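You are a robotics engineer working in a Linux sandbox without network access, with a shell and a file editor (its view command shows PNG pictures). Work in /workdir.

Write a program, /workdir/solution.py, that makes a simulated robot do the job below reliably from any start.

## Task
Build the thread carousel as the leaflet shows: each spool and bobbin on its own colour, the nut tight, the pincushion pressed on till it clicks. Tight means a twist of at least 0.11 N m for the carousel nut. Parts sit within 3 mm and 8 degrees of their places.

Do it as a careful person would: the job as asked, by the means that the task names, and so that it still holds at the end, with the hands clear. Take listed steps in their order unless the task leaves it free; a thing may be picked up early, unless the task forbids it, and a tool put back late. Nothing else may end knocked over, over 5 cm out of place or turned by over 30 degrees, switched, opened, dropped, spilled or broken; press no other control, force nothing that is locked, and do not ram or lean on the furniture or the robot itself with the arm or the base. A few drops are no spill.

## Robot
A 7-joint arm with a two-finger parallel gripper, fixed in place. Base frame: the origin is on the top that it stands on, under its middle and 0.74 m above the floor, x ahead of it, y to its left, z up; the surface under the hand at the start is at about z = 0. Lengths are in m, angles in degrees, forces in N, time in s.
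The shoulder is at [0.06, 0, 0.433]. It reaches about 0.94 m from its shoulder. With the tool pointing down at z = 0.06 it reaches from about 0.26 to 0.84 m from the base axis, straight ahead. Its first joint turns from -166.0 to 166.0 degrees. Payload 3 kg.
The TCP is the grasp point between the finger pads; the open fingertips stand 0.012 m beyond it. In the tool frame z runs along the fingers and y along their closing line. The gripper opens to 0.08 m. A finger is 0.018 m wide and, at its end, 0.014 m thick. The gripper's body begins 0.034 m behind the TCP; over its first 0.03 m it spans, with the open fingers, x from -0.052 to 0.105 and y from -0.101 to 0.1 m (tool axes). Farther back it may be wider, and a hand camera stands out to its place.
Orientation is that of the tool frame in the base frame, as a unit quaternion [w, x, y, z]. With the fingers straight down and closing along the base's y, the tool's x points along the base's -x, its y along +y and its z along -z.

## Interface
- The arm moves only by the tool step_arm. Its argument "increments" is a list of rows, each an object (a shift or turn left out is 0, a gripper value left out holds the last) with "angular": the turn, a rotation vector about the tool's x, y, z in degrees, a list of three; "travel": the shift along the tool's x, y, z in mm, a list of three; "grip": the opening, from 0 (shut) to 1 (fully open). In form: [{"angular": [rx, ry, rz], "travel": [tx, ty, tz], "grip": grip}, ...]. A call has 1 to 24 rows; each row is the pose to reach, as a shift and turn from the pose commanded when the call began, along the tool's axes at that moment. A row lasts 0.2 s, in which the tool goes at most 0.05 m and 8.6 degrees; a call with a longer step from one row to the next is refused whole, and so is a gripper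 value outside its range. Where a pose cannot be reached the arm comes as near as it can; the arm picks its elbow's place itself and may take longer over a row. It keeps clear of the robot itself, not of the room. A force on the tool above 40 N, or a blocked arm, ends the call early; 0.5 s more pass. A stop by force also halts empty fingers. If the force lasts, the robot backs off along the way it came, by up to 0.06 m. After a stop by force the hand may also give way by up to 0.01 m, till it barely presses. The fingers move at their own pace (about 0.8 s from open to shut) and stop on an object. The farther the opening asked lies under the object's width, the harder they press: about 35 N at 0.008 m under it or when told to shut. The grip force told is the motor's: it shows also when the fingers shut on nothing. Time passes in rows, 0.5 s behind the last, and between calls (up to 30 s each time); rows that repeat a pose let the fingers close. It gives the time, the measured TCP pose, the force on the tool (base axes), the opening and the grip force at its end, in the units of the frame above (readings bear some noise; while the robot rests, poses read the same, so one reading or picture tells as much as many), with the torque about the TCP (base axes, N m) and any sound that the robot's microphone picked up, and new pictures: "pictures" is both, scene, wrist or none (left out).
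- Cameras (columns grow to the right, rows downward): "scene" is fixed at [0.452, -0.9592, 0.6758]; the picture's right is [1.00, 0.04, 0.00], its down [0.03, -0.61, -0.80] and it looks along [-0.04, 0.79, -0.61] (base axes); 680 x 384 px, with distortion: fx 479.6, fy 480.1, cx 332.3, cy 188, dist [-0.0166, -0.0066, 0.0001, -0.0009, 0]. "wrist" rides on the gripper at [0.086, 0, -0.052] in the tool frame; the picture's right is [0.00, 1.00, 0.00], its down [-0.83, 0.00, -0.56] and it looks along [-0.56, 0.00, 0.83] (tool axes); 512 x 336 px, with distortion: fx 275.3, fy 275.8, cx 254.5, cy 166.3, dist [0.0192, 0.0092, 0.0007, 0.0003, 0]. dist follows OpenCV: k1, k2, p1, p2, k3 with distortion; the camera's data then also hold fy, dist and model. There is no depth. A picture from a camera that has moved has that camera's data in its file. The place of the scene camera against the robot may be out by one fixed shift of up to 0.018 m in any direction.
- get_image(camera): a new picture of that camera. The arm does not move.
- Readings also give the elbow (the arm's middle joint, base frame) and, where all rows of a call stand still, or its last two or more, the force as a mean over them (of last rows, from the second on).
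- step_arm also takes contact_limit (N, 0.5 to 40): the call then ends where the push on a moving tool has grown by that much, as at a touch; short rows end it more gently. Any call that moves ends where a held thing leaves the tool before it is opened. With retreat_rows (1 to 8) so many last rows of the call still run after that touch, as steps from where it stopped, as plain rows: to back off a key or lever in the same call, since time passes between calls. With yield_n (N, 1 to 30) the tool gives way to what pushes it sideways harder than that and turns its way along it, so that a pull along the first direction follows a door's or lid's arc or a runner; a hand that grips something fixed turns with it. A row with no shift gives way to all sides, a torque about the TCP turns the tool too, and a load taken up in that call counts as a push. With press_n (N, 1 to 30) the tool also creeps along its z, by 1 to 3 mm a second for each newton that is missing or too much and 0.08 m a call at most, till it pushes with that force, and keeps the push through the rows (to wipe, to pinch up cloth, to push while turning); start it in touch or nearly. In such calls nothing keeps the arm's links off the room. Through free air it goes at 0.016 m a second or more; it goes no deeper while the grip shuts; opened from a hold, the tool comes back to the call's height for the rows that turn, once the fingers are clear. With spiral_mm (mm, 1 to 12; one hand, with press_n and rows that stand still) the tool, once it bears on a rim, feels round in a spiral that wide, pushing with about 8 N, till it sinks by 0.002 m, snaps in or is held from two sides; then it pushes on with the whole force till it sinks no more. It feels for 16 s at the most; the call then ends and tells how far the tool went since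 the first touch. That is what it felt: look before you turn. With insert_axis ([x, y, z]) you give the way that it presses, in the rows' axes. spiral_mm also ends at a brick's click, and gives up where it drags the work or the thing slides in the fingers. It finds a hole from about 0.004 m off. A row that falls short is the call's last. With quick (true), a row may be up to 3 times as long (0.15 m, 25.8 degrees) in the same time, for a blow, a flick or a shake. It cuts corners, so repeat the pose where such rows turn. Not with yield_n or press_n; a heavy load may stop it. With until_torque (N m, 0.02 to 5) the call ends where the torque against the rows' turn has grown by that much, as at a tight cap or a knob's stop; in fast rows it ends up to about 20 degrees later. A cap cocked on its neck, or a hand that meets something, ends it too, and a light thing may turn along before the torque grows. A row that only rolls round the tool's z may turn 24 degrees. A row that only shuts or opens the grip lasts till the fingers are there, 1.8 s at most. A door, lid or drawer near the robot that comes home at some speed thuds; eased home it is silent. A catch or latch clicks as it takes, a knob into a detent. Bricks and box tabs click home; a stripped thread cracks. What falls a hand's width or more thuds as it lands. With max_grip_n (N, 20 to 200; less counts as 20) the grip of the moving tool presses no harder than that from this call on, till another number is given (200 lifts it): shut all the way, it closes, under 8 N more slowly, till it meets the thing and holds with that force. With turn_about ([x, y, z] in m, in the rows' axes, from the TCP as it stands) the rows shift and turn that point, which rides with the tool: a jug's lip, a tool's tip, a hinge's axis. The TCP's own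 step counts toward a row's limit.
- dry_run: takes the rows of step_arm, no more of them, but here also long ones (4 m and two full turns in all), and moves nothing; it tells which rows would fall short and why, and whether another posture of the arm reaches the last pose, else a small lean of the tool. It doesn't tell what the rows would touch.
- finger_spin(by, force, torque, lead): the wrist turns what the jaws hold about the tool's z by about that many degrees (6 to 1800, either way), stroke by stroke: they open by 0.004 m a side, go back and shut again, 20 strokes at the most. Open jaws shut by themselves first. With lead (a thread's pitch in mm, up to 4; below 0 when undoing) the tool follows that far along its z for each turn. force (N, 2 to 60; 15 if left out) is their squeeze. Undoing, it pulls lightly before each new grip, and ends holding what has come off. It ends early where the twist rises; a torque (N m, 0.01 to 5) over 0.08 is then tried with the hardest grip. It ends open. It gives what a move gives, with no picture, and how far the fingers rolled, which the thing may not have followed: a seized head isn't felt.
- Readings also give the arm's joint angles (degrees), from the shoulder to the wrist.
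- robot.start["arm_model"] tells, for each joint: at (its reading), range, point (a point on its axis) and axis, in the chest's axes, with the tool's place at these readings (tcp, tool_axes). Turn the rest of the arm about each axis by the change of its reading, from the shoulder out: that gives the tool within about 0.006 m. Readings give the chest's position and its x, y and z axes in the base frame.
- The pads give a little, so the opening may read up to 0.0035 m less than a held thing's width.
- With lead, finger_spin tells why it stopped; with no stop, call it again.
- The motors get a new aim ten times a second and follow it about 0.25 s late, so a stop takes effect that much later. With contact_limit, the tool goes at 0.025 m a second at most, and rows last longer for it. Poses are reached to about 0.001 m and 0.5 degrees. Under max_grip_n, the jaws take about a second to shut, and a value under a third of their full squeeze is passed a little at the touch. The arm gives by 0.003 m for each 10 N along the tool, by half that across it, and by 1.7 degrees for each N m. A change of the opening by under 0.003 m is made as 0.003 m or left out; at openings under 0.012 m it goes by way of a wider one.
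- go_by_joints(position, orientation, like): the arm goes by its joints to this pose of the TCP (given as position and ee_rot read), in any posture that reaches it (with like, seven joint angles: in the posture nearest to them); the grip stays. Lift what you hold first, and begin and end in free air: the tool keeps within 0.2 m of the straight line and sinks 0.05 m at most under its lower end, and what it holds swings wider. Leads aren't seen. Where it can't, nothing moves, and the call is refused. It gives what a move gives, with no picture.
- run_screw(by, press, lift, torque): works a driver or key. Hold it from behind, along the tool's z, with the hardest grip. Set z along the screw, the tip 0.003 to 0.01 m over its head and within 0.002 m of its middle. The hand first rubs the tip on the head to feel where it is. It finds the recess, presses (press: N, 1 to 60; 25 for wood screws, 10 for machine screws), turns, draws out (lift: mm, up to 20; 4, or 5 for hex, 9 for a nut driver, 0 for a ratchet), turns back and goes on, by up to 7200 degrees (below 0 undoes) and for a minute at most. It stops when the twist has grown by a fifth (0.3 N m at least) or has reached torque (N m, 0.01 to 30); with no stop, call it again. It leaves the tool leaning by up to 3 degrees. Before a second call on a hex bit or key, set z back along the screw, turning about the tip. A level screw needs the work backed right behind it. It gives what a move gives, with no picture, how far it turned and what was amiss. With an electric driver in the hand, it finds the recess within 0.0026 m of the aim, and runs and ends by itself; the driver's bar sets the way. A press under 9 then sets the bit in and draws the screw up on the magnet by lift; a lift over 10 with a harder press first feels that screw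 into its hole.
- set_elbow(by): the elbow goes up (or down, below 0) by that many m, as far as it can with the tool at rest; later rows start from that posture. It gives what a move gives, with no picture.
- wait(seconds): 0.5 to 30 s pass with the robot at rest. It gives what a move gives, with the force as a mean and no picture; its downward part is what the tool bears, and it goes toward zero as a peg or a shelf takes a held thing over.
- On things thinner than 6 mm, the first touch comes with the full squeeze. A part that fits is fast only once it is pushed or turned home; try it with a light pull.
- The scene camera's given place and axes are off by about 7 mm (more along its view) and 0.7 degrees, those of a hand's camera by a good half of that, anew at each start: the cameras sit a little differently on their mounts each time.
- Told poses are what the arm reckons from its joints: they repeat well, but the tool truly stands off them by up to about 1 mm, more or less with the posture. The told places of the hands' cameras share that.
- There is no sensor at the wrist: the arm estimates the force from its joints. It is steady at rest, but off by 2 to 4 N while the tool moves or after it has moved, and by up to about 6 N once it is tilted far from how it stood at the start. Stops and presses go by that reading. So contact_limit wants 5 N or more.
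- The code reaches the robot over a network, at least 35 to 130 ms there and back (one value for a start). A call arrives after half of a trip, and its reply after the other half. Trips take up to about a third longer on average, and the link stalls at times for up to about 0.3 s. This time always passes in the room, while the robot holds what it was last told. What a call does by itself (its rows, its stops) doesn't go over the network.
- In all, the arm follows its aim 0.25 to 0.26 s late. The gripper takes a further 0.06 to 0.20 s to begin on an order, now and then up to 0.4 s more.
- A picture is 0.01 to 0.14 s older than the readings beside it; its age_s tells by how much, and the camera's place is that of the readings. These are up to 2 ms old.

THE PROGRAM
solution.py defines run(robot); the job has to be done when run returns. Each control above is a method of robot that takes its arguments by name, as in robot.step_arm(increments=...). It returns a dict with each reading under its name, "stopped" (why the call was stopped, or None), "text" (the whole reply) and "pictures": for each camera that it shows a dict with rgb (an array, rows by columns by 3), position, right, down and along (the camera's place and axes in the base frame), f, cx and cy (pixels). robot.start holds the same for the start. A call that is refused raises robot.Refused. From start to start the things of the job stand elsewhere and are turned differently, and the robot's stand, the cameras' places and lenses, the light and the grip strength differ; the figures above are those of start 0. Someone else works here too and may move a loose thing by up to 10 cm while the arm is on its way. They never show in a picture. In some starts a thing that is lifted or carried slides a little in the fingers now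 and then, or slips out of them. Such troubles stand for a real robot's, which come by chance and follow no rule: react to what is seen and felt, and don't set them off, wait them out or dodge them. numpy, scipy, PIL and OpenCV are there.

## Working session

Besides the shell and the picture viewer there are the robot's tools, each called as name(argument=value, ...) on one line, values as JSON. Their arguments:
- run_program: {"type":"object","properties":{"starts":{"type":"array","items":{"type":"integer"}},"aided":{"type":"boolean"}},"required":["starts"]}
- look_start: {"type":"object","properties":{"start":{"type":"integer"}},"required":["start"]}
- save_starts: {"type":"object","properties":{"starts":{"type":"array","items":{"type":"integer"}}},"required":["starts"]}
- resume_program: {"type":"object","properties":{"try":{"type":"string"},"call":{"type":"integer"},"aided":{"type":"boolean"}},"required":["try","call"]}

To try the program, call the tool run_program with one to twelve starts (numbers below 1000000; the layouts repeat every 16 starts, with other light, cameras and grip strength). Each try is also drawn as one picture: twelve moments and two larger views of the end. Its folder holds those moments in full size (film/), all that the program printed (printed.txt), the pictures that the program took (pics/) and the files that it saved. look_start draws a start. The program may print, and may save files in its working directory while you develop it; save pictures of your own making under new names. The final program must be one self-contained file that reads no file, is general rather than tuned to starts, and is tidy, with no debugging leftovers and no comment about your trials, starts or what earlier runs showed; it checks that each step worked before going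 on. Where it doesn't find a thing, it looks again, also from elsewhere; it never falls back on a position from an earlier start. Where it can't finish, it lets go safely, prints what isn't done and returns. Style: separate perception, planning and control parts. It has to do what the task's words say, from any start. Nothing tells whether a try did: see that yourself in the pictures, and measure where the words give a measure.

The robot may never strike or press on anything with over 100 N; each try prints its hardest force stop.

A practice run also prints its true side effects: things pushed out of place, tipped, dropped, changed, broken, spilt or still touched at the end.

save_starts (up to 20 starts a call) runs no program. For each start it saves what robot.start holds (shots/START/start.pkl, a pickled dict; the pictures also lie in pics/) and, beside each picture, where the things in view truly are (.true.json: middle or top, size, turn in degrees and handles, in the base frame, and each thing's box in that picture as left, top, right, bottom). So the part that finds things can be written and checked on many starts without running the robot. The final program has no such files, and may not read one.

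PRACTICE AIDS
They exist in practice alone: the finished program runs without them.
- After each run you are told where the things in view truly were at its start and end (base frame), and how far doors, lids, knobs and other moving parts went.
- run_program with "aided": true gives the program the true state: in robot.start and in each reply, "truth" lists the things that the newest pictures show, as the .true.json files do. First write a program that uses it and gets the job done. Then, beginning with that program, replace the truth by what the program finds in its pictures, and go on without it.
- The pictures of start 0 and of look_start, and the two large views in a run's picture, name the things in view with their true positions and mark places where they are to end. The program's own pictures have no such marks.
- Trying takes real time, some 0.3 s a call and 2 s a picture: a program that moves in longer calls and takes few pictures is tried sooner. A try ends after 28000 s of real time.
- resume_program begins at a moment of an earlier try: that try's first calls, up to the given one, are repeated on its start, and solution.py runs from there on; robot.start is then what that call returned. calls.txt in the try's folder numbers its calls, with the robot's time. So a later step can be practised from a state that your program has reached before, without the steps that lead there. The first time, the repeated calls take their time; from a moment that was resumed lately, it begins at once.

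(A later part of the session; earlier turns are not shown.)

run_program(starts=[12000,12001,12002,12003,12004,12005,12006,12007,12008,12009,12010,12011])

```text
start 12000: the program ran to its end; ended at 1281 s after 575 calls; force stops 0; side effects: none; picture: runs/074_start12000/film.png
truly, at the start (base frame, m): carousel foot middle [0.472, -0.191, 0.085], turned -45.0 degrees; bearing ring middle [0.457, -0.341, 0.012], turned 150.0 degrees; bearing ring middle [0.5, -0.407, 0.011], turned -33.0 degrees; large tier middle [0.639, -0.265, 0.039], turned -45.0 degrees; cotton spool middle [0.314, -0.181, 0.029], turned -49.0 degrees; cotton spool middle [0.306, -0.113, 0.029], turned -10.0 degrees; cotton spool middle [0.358, -0.135, 0.029], turned 167.0 degrees; cotton spool middle [0.309, 0.073, 0.029], turned 114.0 degrees; cotton spool middle [0.531, -0.105, 0.029], turned -69.0 degrees; small tier middle [0.429, 0.054, 0.026], turned 134.0 degrees; machine bobbin middle [0.65, -0.483, 0.018], turned 47.0 degrees; machine bobbin middle [0.478, -0.377, 0.014], turned 94.0 degrees; machine bobbin middle [0.686, -0.362, 0.014], turned -142.0 degrees; machine bobbin middle [0.729, -0.446, 0.009], turned -7.0 degrees; button dish middle [0.398, -0.284, 0.014], turned -44.0 degrees; carousel nut middle [0.747, -0.356, 0.023], turned -73.0 degrees
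truly, at the end (base frame, m): large tier middle [0.472, -0.19, 0.063], turned -46.0 degrees; cotton spool middle [0.512, -0.152, 0.061], turned 147.0 degrees; cotton spool middle [0.433, -0.229, 0.061], turned -136.0 degrees; cotton spool middle [0.419, -0.176, 0.061], turned -176.0 degrees; cotton spool middle [0.525, -0.205, 0.061], turned -9.0 degrees; cotton spool middle [0.459, -0.137, 0.061], turned -141.0 degrees; cotton spool middle [0.486, -0.243, 0.061], turned -15.0 degrees; small tier middle [0.473, -0.191, 0.12], turned -45.0 degrees; machine bobbin middle [0.447, -0.164, 0.116], turned -50.0 degrees; machine bobbin middle [0.447, -0.215, 0.116], turned -109.0 degrees; machine bobbin middle [0.498, -0.165, 0.116], turned -19.0 degrees; machine bobbin middle [0.498, -0.216, 0.116], turned -169.0 degrees; button dish middle [0.472, -0.191, 0.144], turned 91.0 degrees; carousel nut middle [0.472, -0.191, 0.166], turned 178.0 degrees; round pincushion middle [0.472, -0.191, 0.191], turned 36.0 degrees; carousel project board middle [0.487, -0.177, 0.013], turned -45.0 degrees

start 12001: the program ran to its end; ended at 1371 s after 593 calls; force stops 0; side effects: none; picture: runs/074_start12001/film.png
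truly, at the start (base frame, m): carousel foot middle [0.56, 0.161, 0.085], turned 2.0 degrees; bearing ring middle [0.291, 0.154, 0.012], turned 141.0 degrees; bearing ring middle [0.354, 0.02, 0.01], turned 138.0 degrees; large tier middle [0.728, 0.23, 0.039], turned 2.0 degrees; cotton spool middle [0.386, 0.158, 0.029], turned 156.0 degrees; cotton spool middle [0.441, 0.037, 0.029], turned -167.0 degrees; cotton spool middle [0.495, 0.059, 0.029], turned -57.0 degrees; cotton spool middle [0.284, -0.013, 0.014], turned 178.0 degrees; cotton spool middle [0.261, 0.293, 0.029], turned -92.0 degrees; cotton spool middle [0.319, 0.272, 0.029], turned -162.0 degrees; small tier middle [0.452, 0.263, 0.026], turned 2.0 degrees; machine bobbin middle [0.803, 0.11, 0.018], turned 178.0 degrees; machine bobbin middle [0.635, 0.057, 0.014], turned -88.0 degrees; machine bobbin middle [0.774, 0.018, 0.01], turned 4.0 degrees; machine bobbin middle [0.734, 0.084, 0.024], turned -79.0 degrees; button dish middle [0.571, 0.281, 0.014], turned 2.0 degrees
truly, at the end (base frame, m): carousel foot middle [0.56, 0.16, 0.085], turned 1.0 degrees; large tier middle [0.56, 0.16, 0.063], turned 0.0 degrees; cotton spool middle [0.56, 0.215, 0.061], turned 66.0 degrees; cotton spool middle [0.56, 0.105, 0.061], turned -46.0 degrees; cotton spool middle [0.511, 0.132, 0.061], turned -57.0 degrees; cotton spool middle [0.607, 0.187, 0.061], turned 165.0 degrees; cotton spool middle [0.512, 0.187, 0.061], turned -142.0 degrees; cotton spool middle [0.607, 0.133, 0.061], turned -23.0 degrees; small tier middle [0.56, 0.161, 0.12], turned -1.0 degrees; machine bobbin middle [0.559, 0.125, 0.116], turned -139.0 degrees; machine bobbin middle [0.561, 0.197, 0.116], turned -18.0 degrees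; machine bobbin middle [0.596, 0.16, 0.116], turned 81.0 degrees; button dish middle [0.56, 0.161, 0.144], turned -109.0 degrees; carousel nut middle [0.56, 0.16, 0.166], turned -36.0 degrees; round pincushion middle [0.56, 0.16, 0.191], turned 15.0 degrees; carousel project board middle [0.559, 0.18, 0.013], turned 2.0 degrees
small tier: the small tier has moved

start 12002: the program ran to its end; ended at 1449 s after 655 calls; force stops 0; side effects: none; picture: runs/074_start12002/film.png
truly, at the start (base frame, m): carousel foot middle [0.469, -0.182, 0.085], turned -45.0 degrees; bearing ring middle [0.542, -0.333, 0.012], turned 90.0 degrees; bearing ring middle [0.193, -0.036, 0.012], turned 144.0 degrees; large tier middle [0.635, -0.256, 0.039], turned -45.0 degrees; cotton spool middle [0.289, -0.236, 0.014], turned -37.0 degrees; cotton spool middle [0.407, -0.302, 0.029], turned 30.0 degrees; cotton spool middle [0.259, -0.139, 0.029], turned 113.0 degrees; cotton spool middle [0.372, -0.224, 0.029], turned 56.0 degrees; cotton spool middle [0.28, 0.048, 0.029], turned 54.0 degrees; cotton spool middle [0.369, 0.056, 0.029], turned 53.0 degrees; small tier middle [0.469, -0.033, 0.026], turned -45.0 degrees; machine bobbin middle [0.666, -0.122, 0.006], turned -32.0 degrees; machine bobbin middle [0.53, -0.317, 0.019], turned -153.0 degrees; machine bobbin middle [0.727, -0.357, 0.014], turned -140.0 degrees; machine bobbin middle [0.518, -0.282, 0.014], turned 132.0 degrees; button dish middle [0.564, -0.108, 0.014], turned -45.0 degrees
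truly, at the end (base frame, m): large tier middle [0.468, -0.182, 0.063], turned -33.0 degrees; cotton spool middle [0.499, -0.136, 0.061], turned -83.0 degrees; cotton spool middle [0.438, -0.228, 0.061], turned -165.0 degrees; cotton spool middle [0.414, -0.179, 0.061], turned 38.0 degrees; cotton spool middle [0.523, -0.186, 0.061], turned 141.0 degrees; cotton spool middle [0.444, -0.133, 0.061], turned -180.0 degrees; cotton spool middle [0.493, -0.231, 0.061], turned 30.0 degrees; small tier middle [0.469, -0.182, 0.12], turned -35.0 degrees; machine bobbin middle [0.439, -0.161, 0.116], turned -116.0 degrees; machine bobbin middle [0.448, -0.211, 0.116], turned 82.0 degrees; machine bobbin middle [0.489, -0.152, 0.116], turned 76.0 degrees; machine bobbin middle [0.498, -0.203, 0.116], turned -152.0 degrees; button dish middle [0.469, -0.182, 0.144], turned -88.0 degrees; round pincushion middle [0.469, -0.182, 0.191], turned -28.0 degrees; carousel project board middle [0.483, -0.168, 0.013], turned -45.0 degrees; leaflet middle [0.679, 0.056, 0.133], turned -47.0 degrees
first ring: the first ring slipped out of the fingers
yellow spool: the yellow spool has moved

start 12003: the program ran to its end; ended at 1232 s after 560 calls; force stops 0; side effects: none; picture: runs/074_start12003/film.png
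truly, at the start (base frame, m): carousel foot middle [0.469, -0.253, 0.085], turned -45.0 degrees; bearing ring middle [0.433, -0.371, 0.012], turned -96.0 degrees; bearing ring middle [0.231, -0.21, 0.009], turned -126.0 degrees; large tier middle [0.635, -0.327, 0.039], turned -45.0 degrees; cotton spool middle [0.397, -0.318, 0.029], turned 122.0 degrees; cotton spool middle [0.199, -0.146, 0.029], turned 155.0 degrees; cotton spool middle [0.378, -0.186, 0.029], turned -19.0 degrees; cotton spool middle [0.272, -0.06, 0.029], turned 46.0 degrees; cotton spool middle [0.387, 0.012, 0.029], turned 131.0 degrees; cotton spool middle [0.318, 0.018, 0.029], turned 76.0 degrees; small tier middle [0.438, -0.096, 0.026], turned -45.0 degrees; machine bobbin middle [0.795, -0.324, 0.01], turned 163.0 degrees; machine bobbin middle [0.749, -0.449, 0.014], turned -72.0 degrees; machine bobbin middle [0.721, -0.253, 0.01], turned 168.0 degrees; machine bobbin middle [0.758, -0.293, 0.01], turned -45.0 degrees; button dish middle [0.615, -0.173, 0.014], turned 128.0 degrees
truly, at the end (base frame, m): carousel foot middle [0.469, -0.253, 0.085], turned -45.0 degrees; large tier middle [0.469, -0.253, 0.063], turned -43.0 degrees; cotton spool middle [0.506, -0.213, 0.061], turned -124.0 degrees; cotton spool middle [0.431, -0.293, 0.061], turned 111.0 degrees; cotton spool middle [0.416, -0.241, 0.061], turned 177.0 degrees; cotton spool middle [0.523, -0.266, 0.061], turned 52.0 degrees; cotton spool middle [0.453, -0.201, 0.061], turned 58.0 degrees; cotton spool middle [0.485, -0.306, 0.061], turned 24.0 degrees; small tier middle [0.469, -0.253, 0.12], turned -45.0 degrees; machine bobbin middle [0.444, -0.228, 0.116], turned 52.0 degrees; machine bobbin middle [0.444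, -0.279, 0.116], turned 33.0 degrees; machine bobbin middle [0.494, -0.228, 0.116], turned 12.0 degrees; machine bobbin middle [0.495, -0.279, 0.116], turned 49.0 degrees; button dish middle [0.469, -0.253, 0.144], turned -165.0 degrees; carousel nut middle [0.469, -0.253, 0.166], turned 73.0 degrees; round pincushion middle [0.469, -0.253, 0.191], turned -176.0 degrees

start 12004: the program ran to its end; ended at 1201 s after 528 calls; force stops 0; side effects: none; picture: runs/074_start12004/film.png
truly, at the start (base frame, m): carousel foot middle [0.434, -0.284, 0.085], turned -46.0 degrees; bearing ring middle [0.193, -0.107, 0.012], turned -69.0 degrees; bearing ring middle [0.202, -0.238, 0.01], turned 134.0 degrees; large tier middle [0.598, -0.362, 0.039], turned -46.0 degrees; cotton spool middle [0.405, -0.407, 0.029], turned -22.0 degrees; cotton spool middle [0.364, -0.352, 0.029], turned -23.0 degrees; cotton spool middle [0.149, -0.173, 0.029], turned -103.0 degrees; cotton spool middle [0.265, -0.186, 0.029], turned 34.0 degrees; cotton spool middle [0.357, 0.019, 0.029], turned 133.0 degrees; cotton spool middle [0.418, -0.038, 0.029], turned -136.0 degrees; small tier middle [0.437, -0.135, 0.026], turned -46.0 degrees; machine bobbin middle [0.557, -0.466, 0.014], turned -50.0 degrees; machine bobbin middle [0.353, -0.2, 0.014], turned -152.0 degrees; machine bobbin middle [0.324, -0.377, 0.006], turned -92.0 degrees; machine bobbin middle [0.62, -0.605, 0.006], turned 138.0 degrees; button dish middle [0.284, -0.325, 0.012], turned 152.0 degrees
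truly, at the end (base frame, m): large tier middle [0.434, -0.284, 0.063], turned -50.0 degrees; cotton spool middle [0.477, -0.249, 0.061], turned -63.0 degrees; cotton spool middle [0.392, -0.319, 0.061], turned -172.0 degrees; cotton spool middle [0.383, -0.265, 0.061], turned -174.0 degrees; cotton spool middle [0.486, -0.303, 0.061], turned 91.0 degrees; cotton spool middle [0.425, -0.23, 0.061], turned -97.0 degrees; cotton spool middle [0.444, -0.338, 0.061], turned 165.0 degrees; small tier middle [0.434, -0.284, 0.12], turned -51.0 degrees; machine bobbin middle [0.406, -0.307, 0.116], turned -74.0 degrees; machine bobbin middle [0.462, -0.262, 0.116], turned 97.0 degrees; machine bobbin middle [0.456, -0.312, 0.116], turned -33.0 degrees; button dish middle [0.434, -0.284, 0.144], turned 67.0 degrees; carousel nut middle [0.434, -0.284, 0.166], turned -70.0 degrees; round pincushion middle [0.434, -0.284, 0.191], turned 133.0 degrees; carousel project board middle [0.448, -0.27, 0.013], turned -46.0 degrees; leaflet middle [0.663, -0.056, 0.133], turned -44.0 degrees

start 12005: the program ran to its end; ended at 1229 s after 554 calls; force stops 0; side effects: none; picture: runs/074_start12005/film.png
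truly, at the start (base frame, m): carousel foot middle [0.51, 0.203, 0.085], turned 0.0 degrees; bearing ring middle [0.222, 0.075, 0.012], turned -106.0 degrees; bearing ring middle [0.558, 0.083, 0.012], turned -170.0 degrees; large tier middle [0.68, 0.268, 0.039], turned 0.0 degrees; cotton spool middle [0.327, 0.201, 0.029], turned -2.0 degrees; cotton spool middle [0.23, 0.194, 0.029], turned -123.0 degrees; cotton spool middle [0.494, 0.05, 0.014], turned 0.0 degrees; cotton spool middle [0.364, 0.039, 0.014], turned 7.0 degrees; cotton spool middle [0.289, 0.295, 0.029], turned 70.0 degrees; cotton spool middle [0.216, 0.27, 0.029], turned 63.0 degrees; small tier middle [0.405, 0.308, 0.026], turned 0.0 degrees; machine bobbin middle [0.404, 0.081, 0.014], turned -67.0 degrees; machine bobbin middle [0.881, 0.116, 0.006], turned -46.0 degrees; machine bobbin middle [0.769, 0.094, 0.019], turned -77.0 degrees; machine bobbin middle [0.651, 0.091, 0.018], turned 124.0 degrees; button dish middle [0.525, 0.323, 0.014], turned 0.0 degrees
truly, at the end (base frame, m): large tier middle [0.51, 0.202, 0.063], turned 0.0 degrees; cotton spool middle [0.51, 0.257, 0.061], turned -171.0 degrees; cotton spool middle [0.51, 0.147, 0.061], turned 147.0 degrees; cotton spool middle [0.462, 0.174, 0.061], turned -176.0 degrees; cotton spool middle [0.557, 0.229, 0.061], turned -65.0 degrees; cotton spool middle [0.463, 0.229, 0.061], turned -160.0 degrees; cotton spool middle [0.557, 0.175, 0.061], turned 23.0 degrees; small tier middle [0.51, 0.202, 0.12], turned -2.0 degrees; machine bobbin middle [0.474, 0.203, 0.116], turned -68.0 degrees; machine bobbin middle [0.509, 0.167, 0.116], turned 63.0 degrees; machine bobbin middle [0.511, 0.238, 0.116], turned -59.0 degrees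; machine bobbin middle [0.545, 0.201, 0.116], turned 40.0 degrees; button dish middle [0.51, 0.202, 0.144], turned -100.0 degrees; carousel nut middle [0.51, 0.203, 0.166], turned -13.0 degrees; round pincushion middle [0.51, 0.203, 0.191], turned -87.0 degrees; carousel project board middle [0.51, 0.223, 0.013], turned 0.0 degrees

start 12006: the program ran to its end; ended at 1257 s after 557 calls; force stops 0; side effects: none; picture: runs/074_start12006/film.png
truly, at the start (base frame, m): carousel foot middle [0.46, 0.253, 0.085], turned 0.0 degrees; bearing ring middle [0.255, 0.115, 0.009], turned 72.0 degrees; bearing ring middle [0.34, 0.218, 0.012], turned 0.0 degrees; large tier middle [0.63, 0.318, 0.039], turned 0.0 degrees; cotton spool middle [0.369, 0.084, 0.014], turned -3.0 degrees; cotton spool middle [0.243, 0.247, 0.029], turned -96.0 degrees; cotton spool middle [0.276, 0.199, 0.029], turned -91.0 degrees; cotton spool middle [0.181, 0.22, 0.029], turned 29.0 degrees; cotton spool middle [0.127, 0.328, 0.029], turned -90.0 degrees; cotton spool middle [0.242, 0.346, 0.029], turned 177.0 degrees; small tier middle [0.355, 0.358, 0.026], turned 0.0 degrees; machine bobbin middle [0.734, 0.208, 0.014], turned 93.0 degrees; machine bobbin middle [0.8, 0.168, 0.014], turned 6.0 degrees; machine bobbin middle [0.482, 0.134, 0.014], turned 23.0 degrees; machine bobbin middle [0.827, 0.308, 0.01], turned 85.0 degrees; button dish middle [0.475, 0.373, 0.014], turned 0.0 degrees
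truly, at the end (base frame, m): carousel foot middle [0.46, 0.253, 0.085], turned 0.0 degrees; large tier middle [0.461, 0.254, 0.063], turned 0.0 degrees; cotton spool middle [0.46, 0.308, 0.061], turned 90.0 degrees; cotton spool middle [0.461, 0.198, 0.061], turned 145.0 degrees; cotton spool middle [0.413, 0.226, 0.061], turned 49.0 degrees; cotton spool middle [0.509, 0.281, 0.061], turned 58.0 degrees; cotton spool middle [0.413, 0.281, 0.061], turned 169.0 degrees; cotton spool middle [0.509, 0.226, 0.061], turned -164.0 degrees; small tier middle [0.461, 0.253, 0.12], turned -1.0 degrees; machine bobbin middle [0.425, 0.254, 0.116], turned 22.0 degrees; machine bobbin middle [0.46, 0.217, 0.116], turned 106.0 degrees; machine bobbin middle [0.462, 0.29, 0.116], turned -168.0 degrees; machine bobbin middle [0.497, 0.253, 0.116], turned -69.0 degrees; button dish middle [0.46, 0.253, 0.144], turned -91.0 degrees; carousel nut middle [0.46, 0.253, 0.166], turned 32.0 degrees; round pincushion middle [0.46, 0.253, 0.191], turned 56.0 degrees

start 12007: the program ran to its end; ended at 1285 s after 552 calls; force stops 0; side effects: none; picture: runs/074_start12007/film.png
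truly, at the start (base frame, m): carousel foot middle [0.46, 0.253, 0.085], turned 0.0 degrees; bearing ring middle [0.595, 0.11, 0.008], turned 34.0 degrees; bearing ring middle [0.386, 0.11, 0.008], turned 0.0 degrees; large tier middle [0.63, 0.318, 0.039], turned 0.0 degrees; cotton spool middle [0.271, 0.223, 0.029], turned -1.0 degrees; cotton spool middle [0.166, 0.209, 0.029], turned -150.0 degrees; cotton spool middle [0.201, 0.125, 0.029], turned 154.0 degrees; cotton spool middle [0.331, 0.133, 0.029], turned 126.0 degrees; cotton spool middle [0.16, 0.358, 0.029], turned 102.0 degrees; cotton spool middle [0.26, 0.317, 0.029], turned -63.0 degrees; small tier middle [0.355, 0.358, 0.026], turned 0.0 degrees; machine bobbin middle [0.489, 0.147, 0.014], turned 96.0 degrees; machine bobbin middle [0.606, 0.139, 0.018], turned -177.0 degrees; machine bobbin middle [0.577, 0.429, 0.011], turned 136.0 degrees; machine bobbin middle [0.799, 0.182, 0.014], turned -141.0 degrees; button dish middle [0.506, 0.366, 0.014], turned -107.0 degrees
truly, at the end (base frame, m): large tier middle [0.46, 0.253, 0.063], turned 2.0 degrees; cotton spool middle [0.458, 0.308, 0.061], turned 91.0 degrees; cotton spool middle [0.462, 0.198, 0.061], turned 161.0 degrees; cotton spool middle [0.413, 0.224, 0.061], turned 55.0 degrees; cotton spool middle [0.506, 0.282, 0.061], turned 158.0 degrees; cotton spool middle [0.411, 0.279, 0.061], turned 23.0 degrees; cotton spool middle [0.509, 0.227, 0.061], turned 86.0 degrees; small tier middle [0.46, 0.253, 0.12], turned 1.0 degrees; machine bobbin middle [0.461, 0.218, 0.116], turned 51.0 degrees; machine bobbin middle [0.459, 0.289, 0.116], turned -79.0 degrees; machine bobbin middle [0.496, 0.254, 0.116], turned 22.0 degrees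; button dish middle [0.46, 0.253, 0.144], turned -114.0 degrees; carousel nut middle [0.46, 0.253, 0.166], turned 126.0 degrees; round pincushion middle [0.46, 0.253, 0.191], turned -28.0 degrees; carousel project board middle [0.46, 0.273, 0.013], turned 0.0 degrees; leaflet middle [0.458, 0.576, 0.133], turned 1.0 degrees
orange spool: the orange spool has moved

start 12008: the program ran to its end; ended at 1387 s after 608 calls; force stops 0; side effects: none; picture: runs/074_start12008/film.png
truly, at the start (base frame, m): carousel foot middle [0.525, 0.252, 0.085], turned -1.0 degrees; bearing ring middle [0.243, 0.185, 0.012], turned 5.0 degrees; bearing ring middle [0.515, 0.132, 0.012], turned 136.0 degrees; large tier middle [0.696, 0.315, 0.039], turned -1.0 degrees; cotton spool middle [0.585, 0.082, 0.014], turned -6.0 degrees; cotton spool middle [0.289, 0.099, 0.014], turned 179.0 degrees; cotton spool middle [0.328, 0.235, 0.029], turned -102.0 degrees; cotton spool middle [0.417, 0.226, 0.029], turned -179.0 degrees; cotton spool middle [0.328, 0.35, 0.029], turned 149.0 degrees; cotton spool middle [0.23, 0.312, 0.029], turned -74.0 degrees; small tier middle [0.422, 0.359, 0.026], turned -1.0 degrees; machine bobbin middle [0.824, 0.196, 0.014], turned 179.0 degrees; machine bobbin middle [0.652, 0.204, 0.014], turned -151.0 degrees; machine bobbin middle [0.885, 0.157, 0.006], turned 16.0 degrees; machine bobbin middle [0.702, 0.11, 0.01], turned -157.0 degrees; button dish middle [0.525, 0.401, 0.014], turned -73.0 degrees
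truly, at the end (base frame, m): carousel foot middle [0.525, 0.252, 0.085], turned -1.0 degrees; large tier middle [0.525, 0.252, 0.063], turned 0.0 degrees; cotton spool middle [0.526, 0.307, 0.061], turned 45.0 degrees; cotton spool middle [0.525, 0.197, 0.061], turned -76.0 degrees; cotton spool middle [0.478, 0.225, 0.061], turned 68.0 degrees; cotton spool middle [0.573, 0.279, 0.061], turned -160.0 degrees; cotton spool middle [0.478, 0.28, 0.061], turned 163.0 degrees; cotton spool middle [0.573, 0.225, 0.061], turned 95.0 degrees; small tier middle [0.526, 0.252, 0.12], turned -1.0 degrees; machine bobbin middle [0.49, 0.253, 0.116], turned 120.0 degrees; machine bobbin middle [0.525, 0.216, 0.116], turned -140.0 degrees; machine bobbin middle [0.527, 0.288, 0.116], turned -90.0 degrees; machine bobbin middle [0.562, 0.251, 0.116], turned 96.0 degrees; button dish middle [0.526, 0.252, 0.144], turned -173.0 degrees; carousel nut middle [0.525, 0.252, 0.166], turned -66.0 degrees; round pincushion middle [0.525, 0.252, 0.191], turned 128.0 degrees
blue spool: the blue spool has moved

start 12009: the program ran to its end; ended at 1267 s after 562 calls; force stops 0; side effects: none; picture: runs/074_start12009/film.png
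truly, at the start (base frame, m): carousel foot middle [0.482, 0.11, 0.085], turned 2.0 degrees; bearing ring middle [0.535, -0.017, 0.012], turned -23.0 degrees; bearing ring middle [0.349, 0.1, 0.012], turned 62.0 degrees; large tier middle [0.65, 0.181, 0.039], turned 2.0 degrees; cotton spool middle [0.575, 0.037, 0.029], turned 84.0 degrees; cotton spool middle [0.255, 0.1, 0.029], turned 77.0 degrees; cotton spool middle [0.193, 0.008, 0.029], turned -175.0 degrees; cotton spool middle [0.266, -0.064, 0.014], turned 175.0 degrees; cotton spool middle [0.283, 0.244, 0.029], turned -75.0 degrees; cotton spool middle [0.211, 0.232, 0.029], turned 53.0 degrees; small tier middle [0.374, 0.211, 0.026], turned 2.0 degrees; machine bobbin middle [0.834, 0.24, 0.011], turned 102.0 degrees; machine bobbin middle [0.488, -0.032, 0.006], turned 96.0 degrees; machine bobbin middle [0.724, 0.059, 0.014], turned -154.0 degrees; machine bobbin middle [0.614, -0.032, 0.01], turned -176.0 degrees; button dish middle [0.483, 0.252, 0.014], turned -13.0 degrees
truly, at the end (base frame, m): carousel foot middle [0.483, 0.11, 0.085], turned 2.0 degrees; large tier middle [0.483, 0.109, 0.063], turned -6.0 degrees; cotton spool middle [0.489, 0.164, 0.061], turned -139.0 degrees; cotton spool middle [0.476, 0.055, 0.061], turned 1.0 degrees; cotton spool middle [0.432, 0.087, 0.061], turned 49.0 degrees; cotton spool middle [0.533, 0.131, 0.061], turned 103.0 degrees; cotton spool middle [0.438, 0.142, 0.061], turned 159.0 degrees; cotton spool middle [0.526, 0.077, 0.061], turned 7.0 degrees; small tier middle [0.483, 0.11, 0.12], turned -6.0 degrees; machine bobbin middle [0.448, 0.113, 0.116], turned 121.0 degrees; machine bobbin middle [0.479, 0.073, 0.116], turned 89.0 degrees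; machine bobbin middle [0.487, 0.145, 0.116], turned 168.0 degrees; machine bobbin middle [0.519, 0.106, 0.116], turned -166.0 degrees; button dish middle [0.483, 0.11, 0.144], turned -140.0 degrees; carousel nut middle [0.483, 0.11, 0.166], turned 156.0 degrees; round pincushion middle [0.483, 0.11, 0.191], turned 86.0 degrees

start 12010: the program ran to its end; ended at 1463 s after 655 calls; force stops 0; side effects: none; picture: runs/074_start12010/film.png
truly, at the start (base frame, m): carousel foot middle [0.46, 0.253, 0.085], turned 0.0 degrees; bearing ring middle [0.448, 0.109, 0.008], turned 29.0 degrees; bearing ring middle [0.237, 0.124, 0.012], turned -85.0 degrees; large tier middle [0.63, 0.318, 0.039], turned 0.0 degrees; cotton spool middle [0.394, 0.08, 0.014], turned 178.0 degrees; cotton spool middle [0.324, 0.152, 0.029], turned -14.0 degrees; cotton spool middle [0.268, 0.19, 0.029], turned -87.0 degrees; cotton spool middle [0.17, 0.204, 0.029], turned 6.0 degrees; cotton spool middle [0.247, 0.339, 0.029], turned -14.0 degrees; cotton spool middle [0.173, 0.306, 0.029], turned 16.0 degrees; small tier middle [0.355, 0.358, 0.026], turned 0.0 degrees; machine bobbin middle [0.714, 0.136, 0.014], turned -154.0 degrees; machine bobbin middle [0.672, 0.432, 0.01], turned -23.0 degrees; machine bobbin middle [0.551, 0.192, 0.014], turned 19.0 degrees; machine bobbin middle [0.784, 0.342, 0.014], turned -66.0 degrees; button dish middle [0.475, 0.373, 0.014], turned 0.0 degrees
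truly, at the end (base frame, m): carousel foot middle [0.46, 0.253, 0.085], turned -1.0 degrees; large tier middle [0.46, 0.252, 0.063], turned 0.0 degrees; cotton spool middle [0.46, 0.307, 0.061], turned -80.0 degrees; cotton spool middle [0.46, 0.198, 0.061], turned -93.0 degrees; cotton spool middle [0.412, 0.224, 0.061], turned 82.0 degrees; cotton spool middle [0.508, 0.28, 0.061], turned 27.0 degrees; cotton spool middle [0.413, 0.279, 0.061], turned -164.0 degrees; cotton spool middle [0.508, 0.225, 0.061], turned 97.0 degrees; small tier middle [0.46, 0.253, 0.12], turned 1.0 degrees; machine bobbin middle [0.425, 0.252, 0.116], turned -32.0 degrees; machine bobbin middle [0.461, 0.217, 0.116], turned -2.0 degrees; machine bobbin middle [0.46, 0.288, 0.116], turned 116.0 degrees; machine bobbin middle [0.497, 0.253, 0.116], turned 124.0 degrees; button dish middle [0.46, 0.253, 0.144], turned -89.0 degrees; carousel nut middle [0.46, 0.253, 0.166], turned -28.0 degrees; round pincushion middle [0.46, 0.253, 0.191], turned 2.0 degrees
green spool: the green spool does not go on

start 12011: the program ran to its end; ended at 1387 s after 615 calls; force stops 0; side effects: none; picture: runs/074_start12011/film.png
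truly, at the start (base frame, m): carousel foot middle [0.1, 0.309, 0.083], turned -83.0 degrees; bearing ring middle [0.244, 0.352, 0.012], turned -117.0 degrees; bearing ring middle [0.238, 0.503, 0.012], turned 175.0 degrees; large tier middle [0.318, 0.17, 0.039], turned -90.0 degrees; cotton spool middle [0.197, 0.559, 0.029], turned -134.0 degrees; cotton spool middle [0.258, 0.453, 0.029], turned 167.0 degrees; cotton spool middle [0.109, 0.441, 0.021], turned -107.0 degrees; cotton spool middle [0.09, 0.513, 0.014], turned -83.0 degrees; cotton spool middle [0.388, 0.641, 0.029], turned 16.0 degrees; cotton spool middle [0.305, 0.64, 0.029], turned 176.0 degrees; small tier middle [0.358, 0.445, 0.026], turned -90.0 degrees; machine bobbin middle [0.433, 0.166, 0.01], turned 62.0 degrees; machine bobbin middle [0.44, 0.059, 0.01], turned 96.0 degrees; machine bobbin middle [0.234, 0.068, 0.014], turned 96.0 degrees; machine bobbin middle [0.259, 0.315, 0.014], turned -82.0 degrees; button dish middle [0.373, 0.325, 0.014], turned -90.0 degrees
truly, at the end (base frame, m): large tier middle [0.196, 0.381, 0.062], turned -92.0 degrees; cotton spool middle [0.251, 0.379, 0.06], turned 14.0 degrees; cotton spool middle [0.142, 0.383, 0.06], turned 145.0 degrees; cotton spool middle [0.17, 0.429, 0.06], turned 53.0 degrees; cotton spool middle [0.222, 0.332, 0.06], turned -12.0 degrees; cotton spool middle [0.225, 0.428, 0.06], turned 55.0 degrees; cotton spool middle [0.167, 0.334, 0.06], turned 35.0 degrees; small tier middle [0.196, 0.381, 0.119], turned -90.0 degrees; machine bobbin middle [0.196, 0.418, 0.115], turned -40.0 degrees; machine bobbin middle [0.16, 0.382, 0.115], turned 126.0 degrees; machine bobbin middle [0.231, 0.381, 0.115], turned 86.0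 degrees; machine bobbin middle [0.196, 0.346, 0.115], turned -102.0 degrees; button dish middle [0.196, 0.381, 0.143], turned -152.0 degrees; carousel nut middle [0.196, 0.381, 0.166], turned -21.0 degrees; round pincushion middle [0.196, 0.381, 0.19], turned -133.0 degrees; carousel project board middle [0.273, 0.34, 0.012], turned -90.0 degrees
red bobbin: go_by_joints was refused: it found no way there; nothing moved
```

```bash
cd /workdir && ls runs/074_start12010 runs/074_start12010/film; ls runs/074_start12010/pics | tail -8; cat > dev/ends.py <<'EOF'
import sys,glob,cv2,json,numpy as np
# the last wrist pictures of each try that show the carousel closely
tiles=[]
for d in sorted(glob.glob('/workdir/runs/%s_start*'%sys.argv[1])):
    im=cv2.imread(d+'/film.png'); t=im[600:1000,655:1265].copy()
    f=sorted(glob.glob(d+'/film/*'))
    cv2.putText(t,d.split('start')[1],(5,25),0,0.8,(255,255,0),2); tiles.append(cv2.resize(t,(427,280)))
while len(tiles)%3: tiles.append(0*tiles[0])
cv2.imwrite('/tmp/u.png',np.vstack([np.hstack(tiles[k:k+3]) for k in range(0,len(tiles),3)]))
EOF
python dev/ends.py 074
```

```text
runs/074_start12010:
calls.txt
film
film.png
pics
printed.txt
solution.py

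runs/074_start12010/film:
00_0s.png
01_40s.png
02_119s.png
03_163s.png
04_240s.png
05_343s.png
06_474s.png
07_658s.png
08_903s.png
09_1066s.png
10_1263s.png
11_1463s.png
690_wrist.json
690_wrist.png
697_wrist.json
697_wrist.png
699_wrist.json
699_wrist.png
709_wrist.json
709_wrist.png
```

View /tmp/u.png

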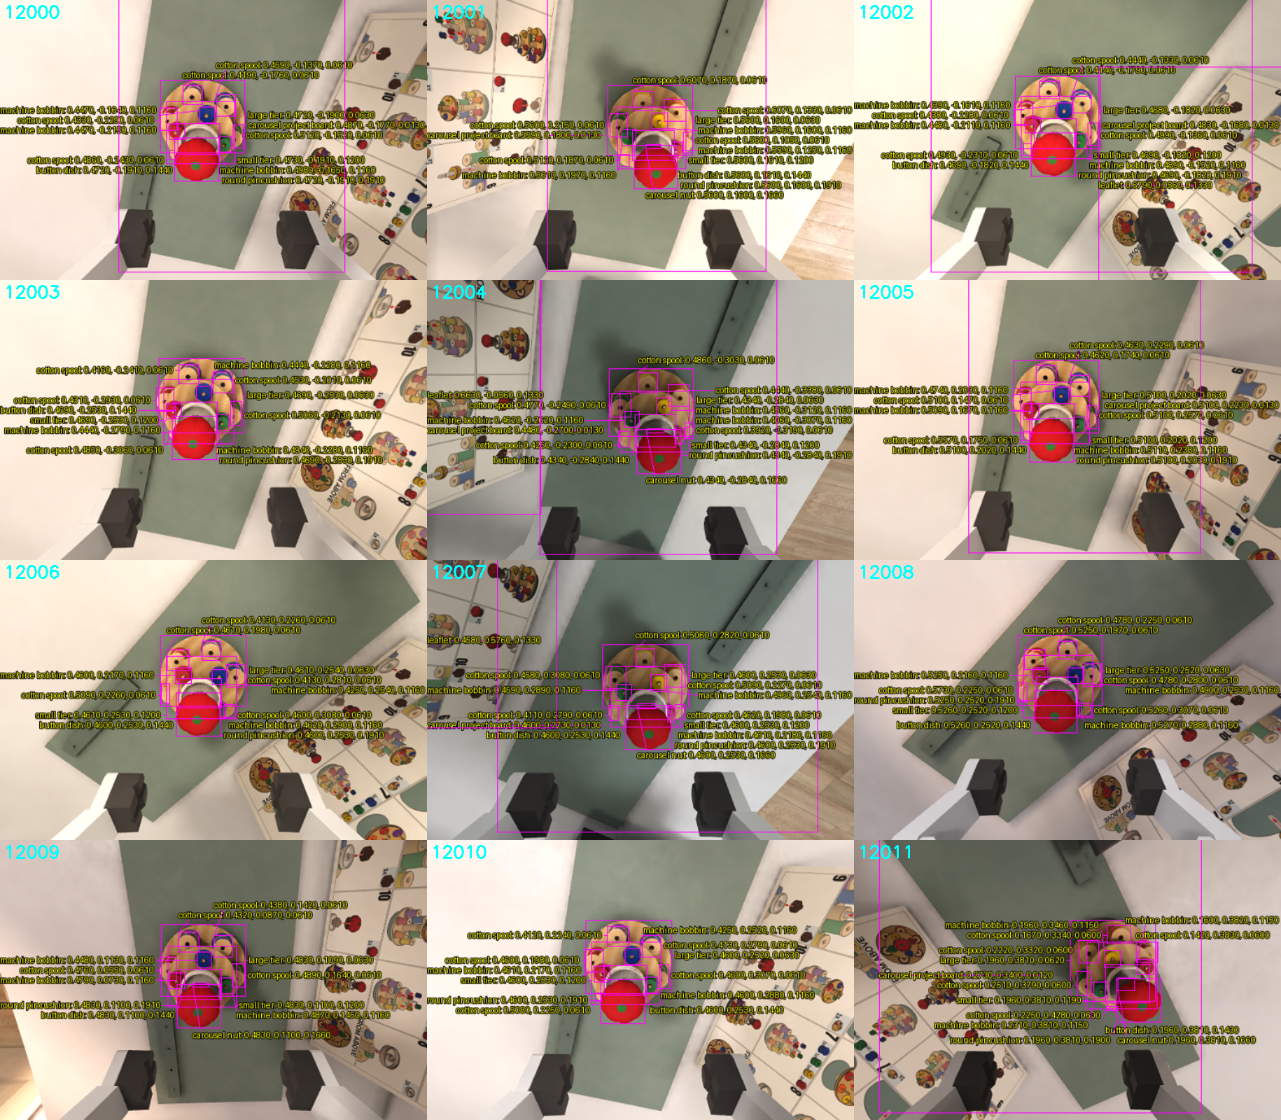

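```bash
cd /workdir && cat > dev/late.py <<'EOF'
import sys,glob,cv2,numpy as np
rows=[]
for d in sys.argv[2:]:
    f=sorted(glob.glob('/workdir/runs/%s_start%s/pics/*wrist.png'%(sys.argv[1],d)),key=lambda s:int(s.split('/')[-1].split('_')[0]))
    row=[]
    for k in (-27,-26,-17,-16):
        im=cv2.resize(cv2.imread(f[k]),(320,210)); cv2.putText(im,d+' '+f[k].split('/')[-1][:3],(3,14),0,0.5,(255,255,0),1); row.append(im)
    rows.append(np.hstack(row))
cv2.imwrite('/tmp/u.png',np.vstack(rows))
EOF
python dev/late.py 074 12001 12004 12007; ls runs/074_start12010/pics/*wrist.png | sed 's/.*\///;s/_wrist.png//' | tr '\n' ' '; head -3 runs/074_start12010/calls.txt
```

```text
000 003 006 009 011 014 016 019 021 024 026 029 031 034 037 040 042 046 049 054 057 067 074 077 082 084 092 094 101 106 109 111 116 118 123 125 131 133 140 142 144 147 151 153 161 163 170 172 175 178 182 184 193 195 201 203 206 208 214 216 225 227 232 234 238 240 244 246 255 257 260 262 266 268 271 273 276 278 281 284 287 289 292 294 303 308 310 314 316 324 326 332 334 336 339 343 345 352 354 360 362 365 367 371 373 381 383 385 391 394 398 401 405 407 414 416 423 425 427 429 433 435 442 445 451 453 455 458 462 464 472 474 480 482 485 487 492 494 500 502 508 510 513 516 521 523 532 534 539 541 543 545 550 552 561 563 569 571 573 575 580 583 590 592 597 599 602 604 608 610 618 623 625 629 631 638 640 643 645 661 663 667 669 676 681 683 687 690 697 699 709 1 2.5 s step_arm
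2 4.9 s go_by_joints
3 5.6 s step_arm
```

View /tmp/u.png

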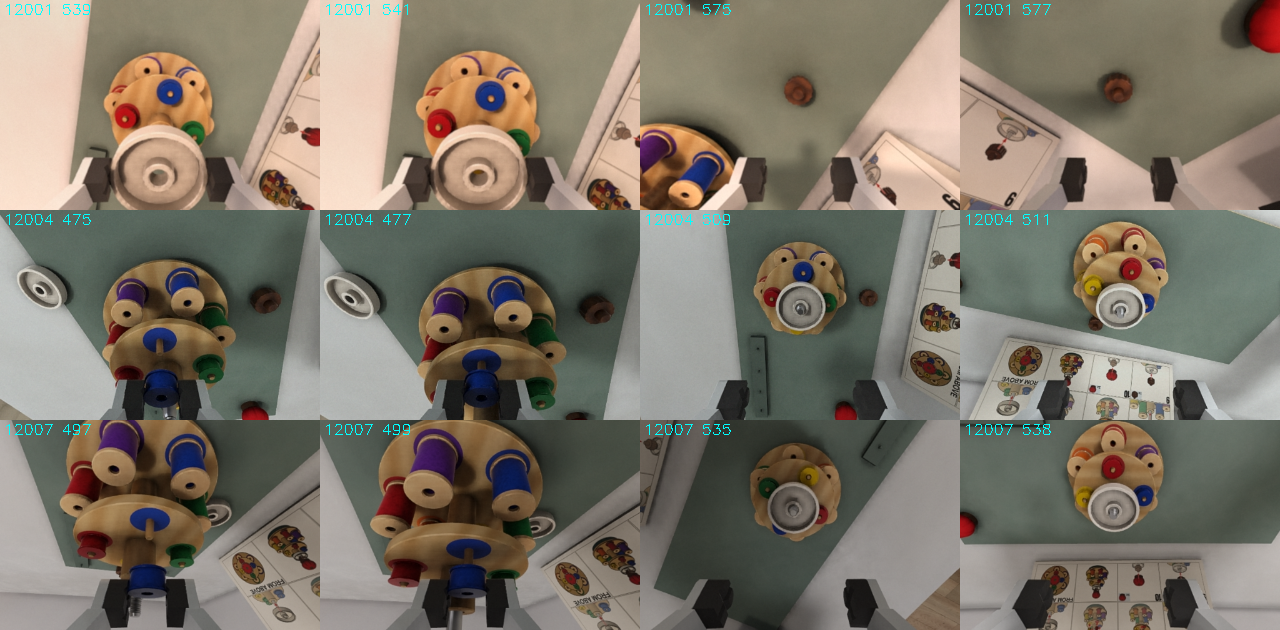

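```bash
cd /workdir && cat > dev/pk.py <<'EOF'
import sys,cv2,numpy as np
d=sys.argv[1]; t=[]
for n in sys.argv[2:]:
    im=cv2.resize(cv2.imread('/workdir/runs/%s/pics/%03d_wrist.png'%(d,int(n))),(427,280)); cv2.putText(im,n,(3,18),0,0.6,(255,255,0),2); t.append(im)
while len(t)%3: t.append(0*t[0])
cv2.imwrite('/tmp/u.png',np.vstack([np.hstack(t[k:k+3]) for k in range(0,len(t),3)]))
EOF
python dev/pk.py 074_start12010 240 244 246 255 257 260 262 276 292 294 303 310
```

```text
(no output)
```

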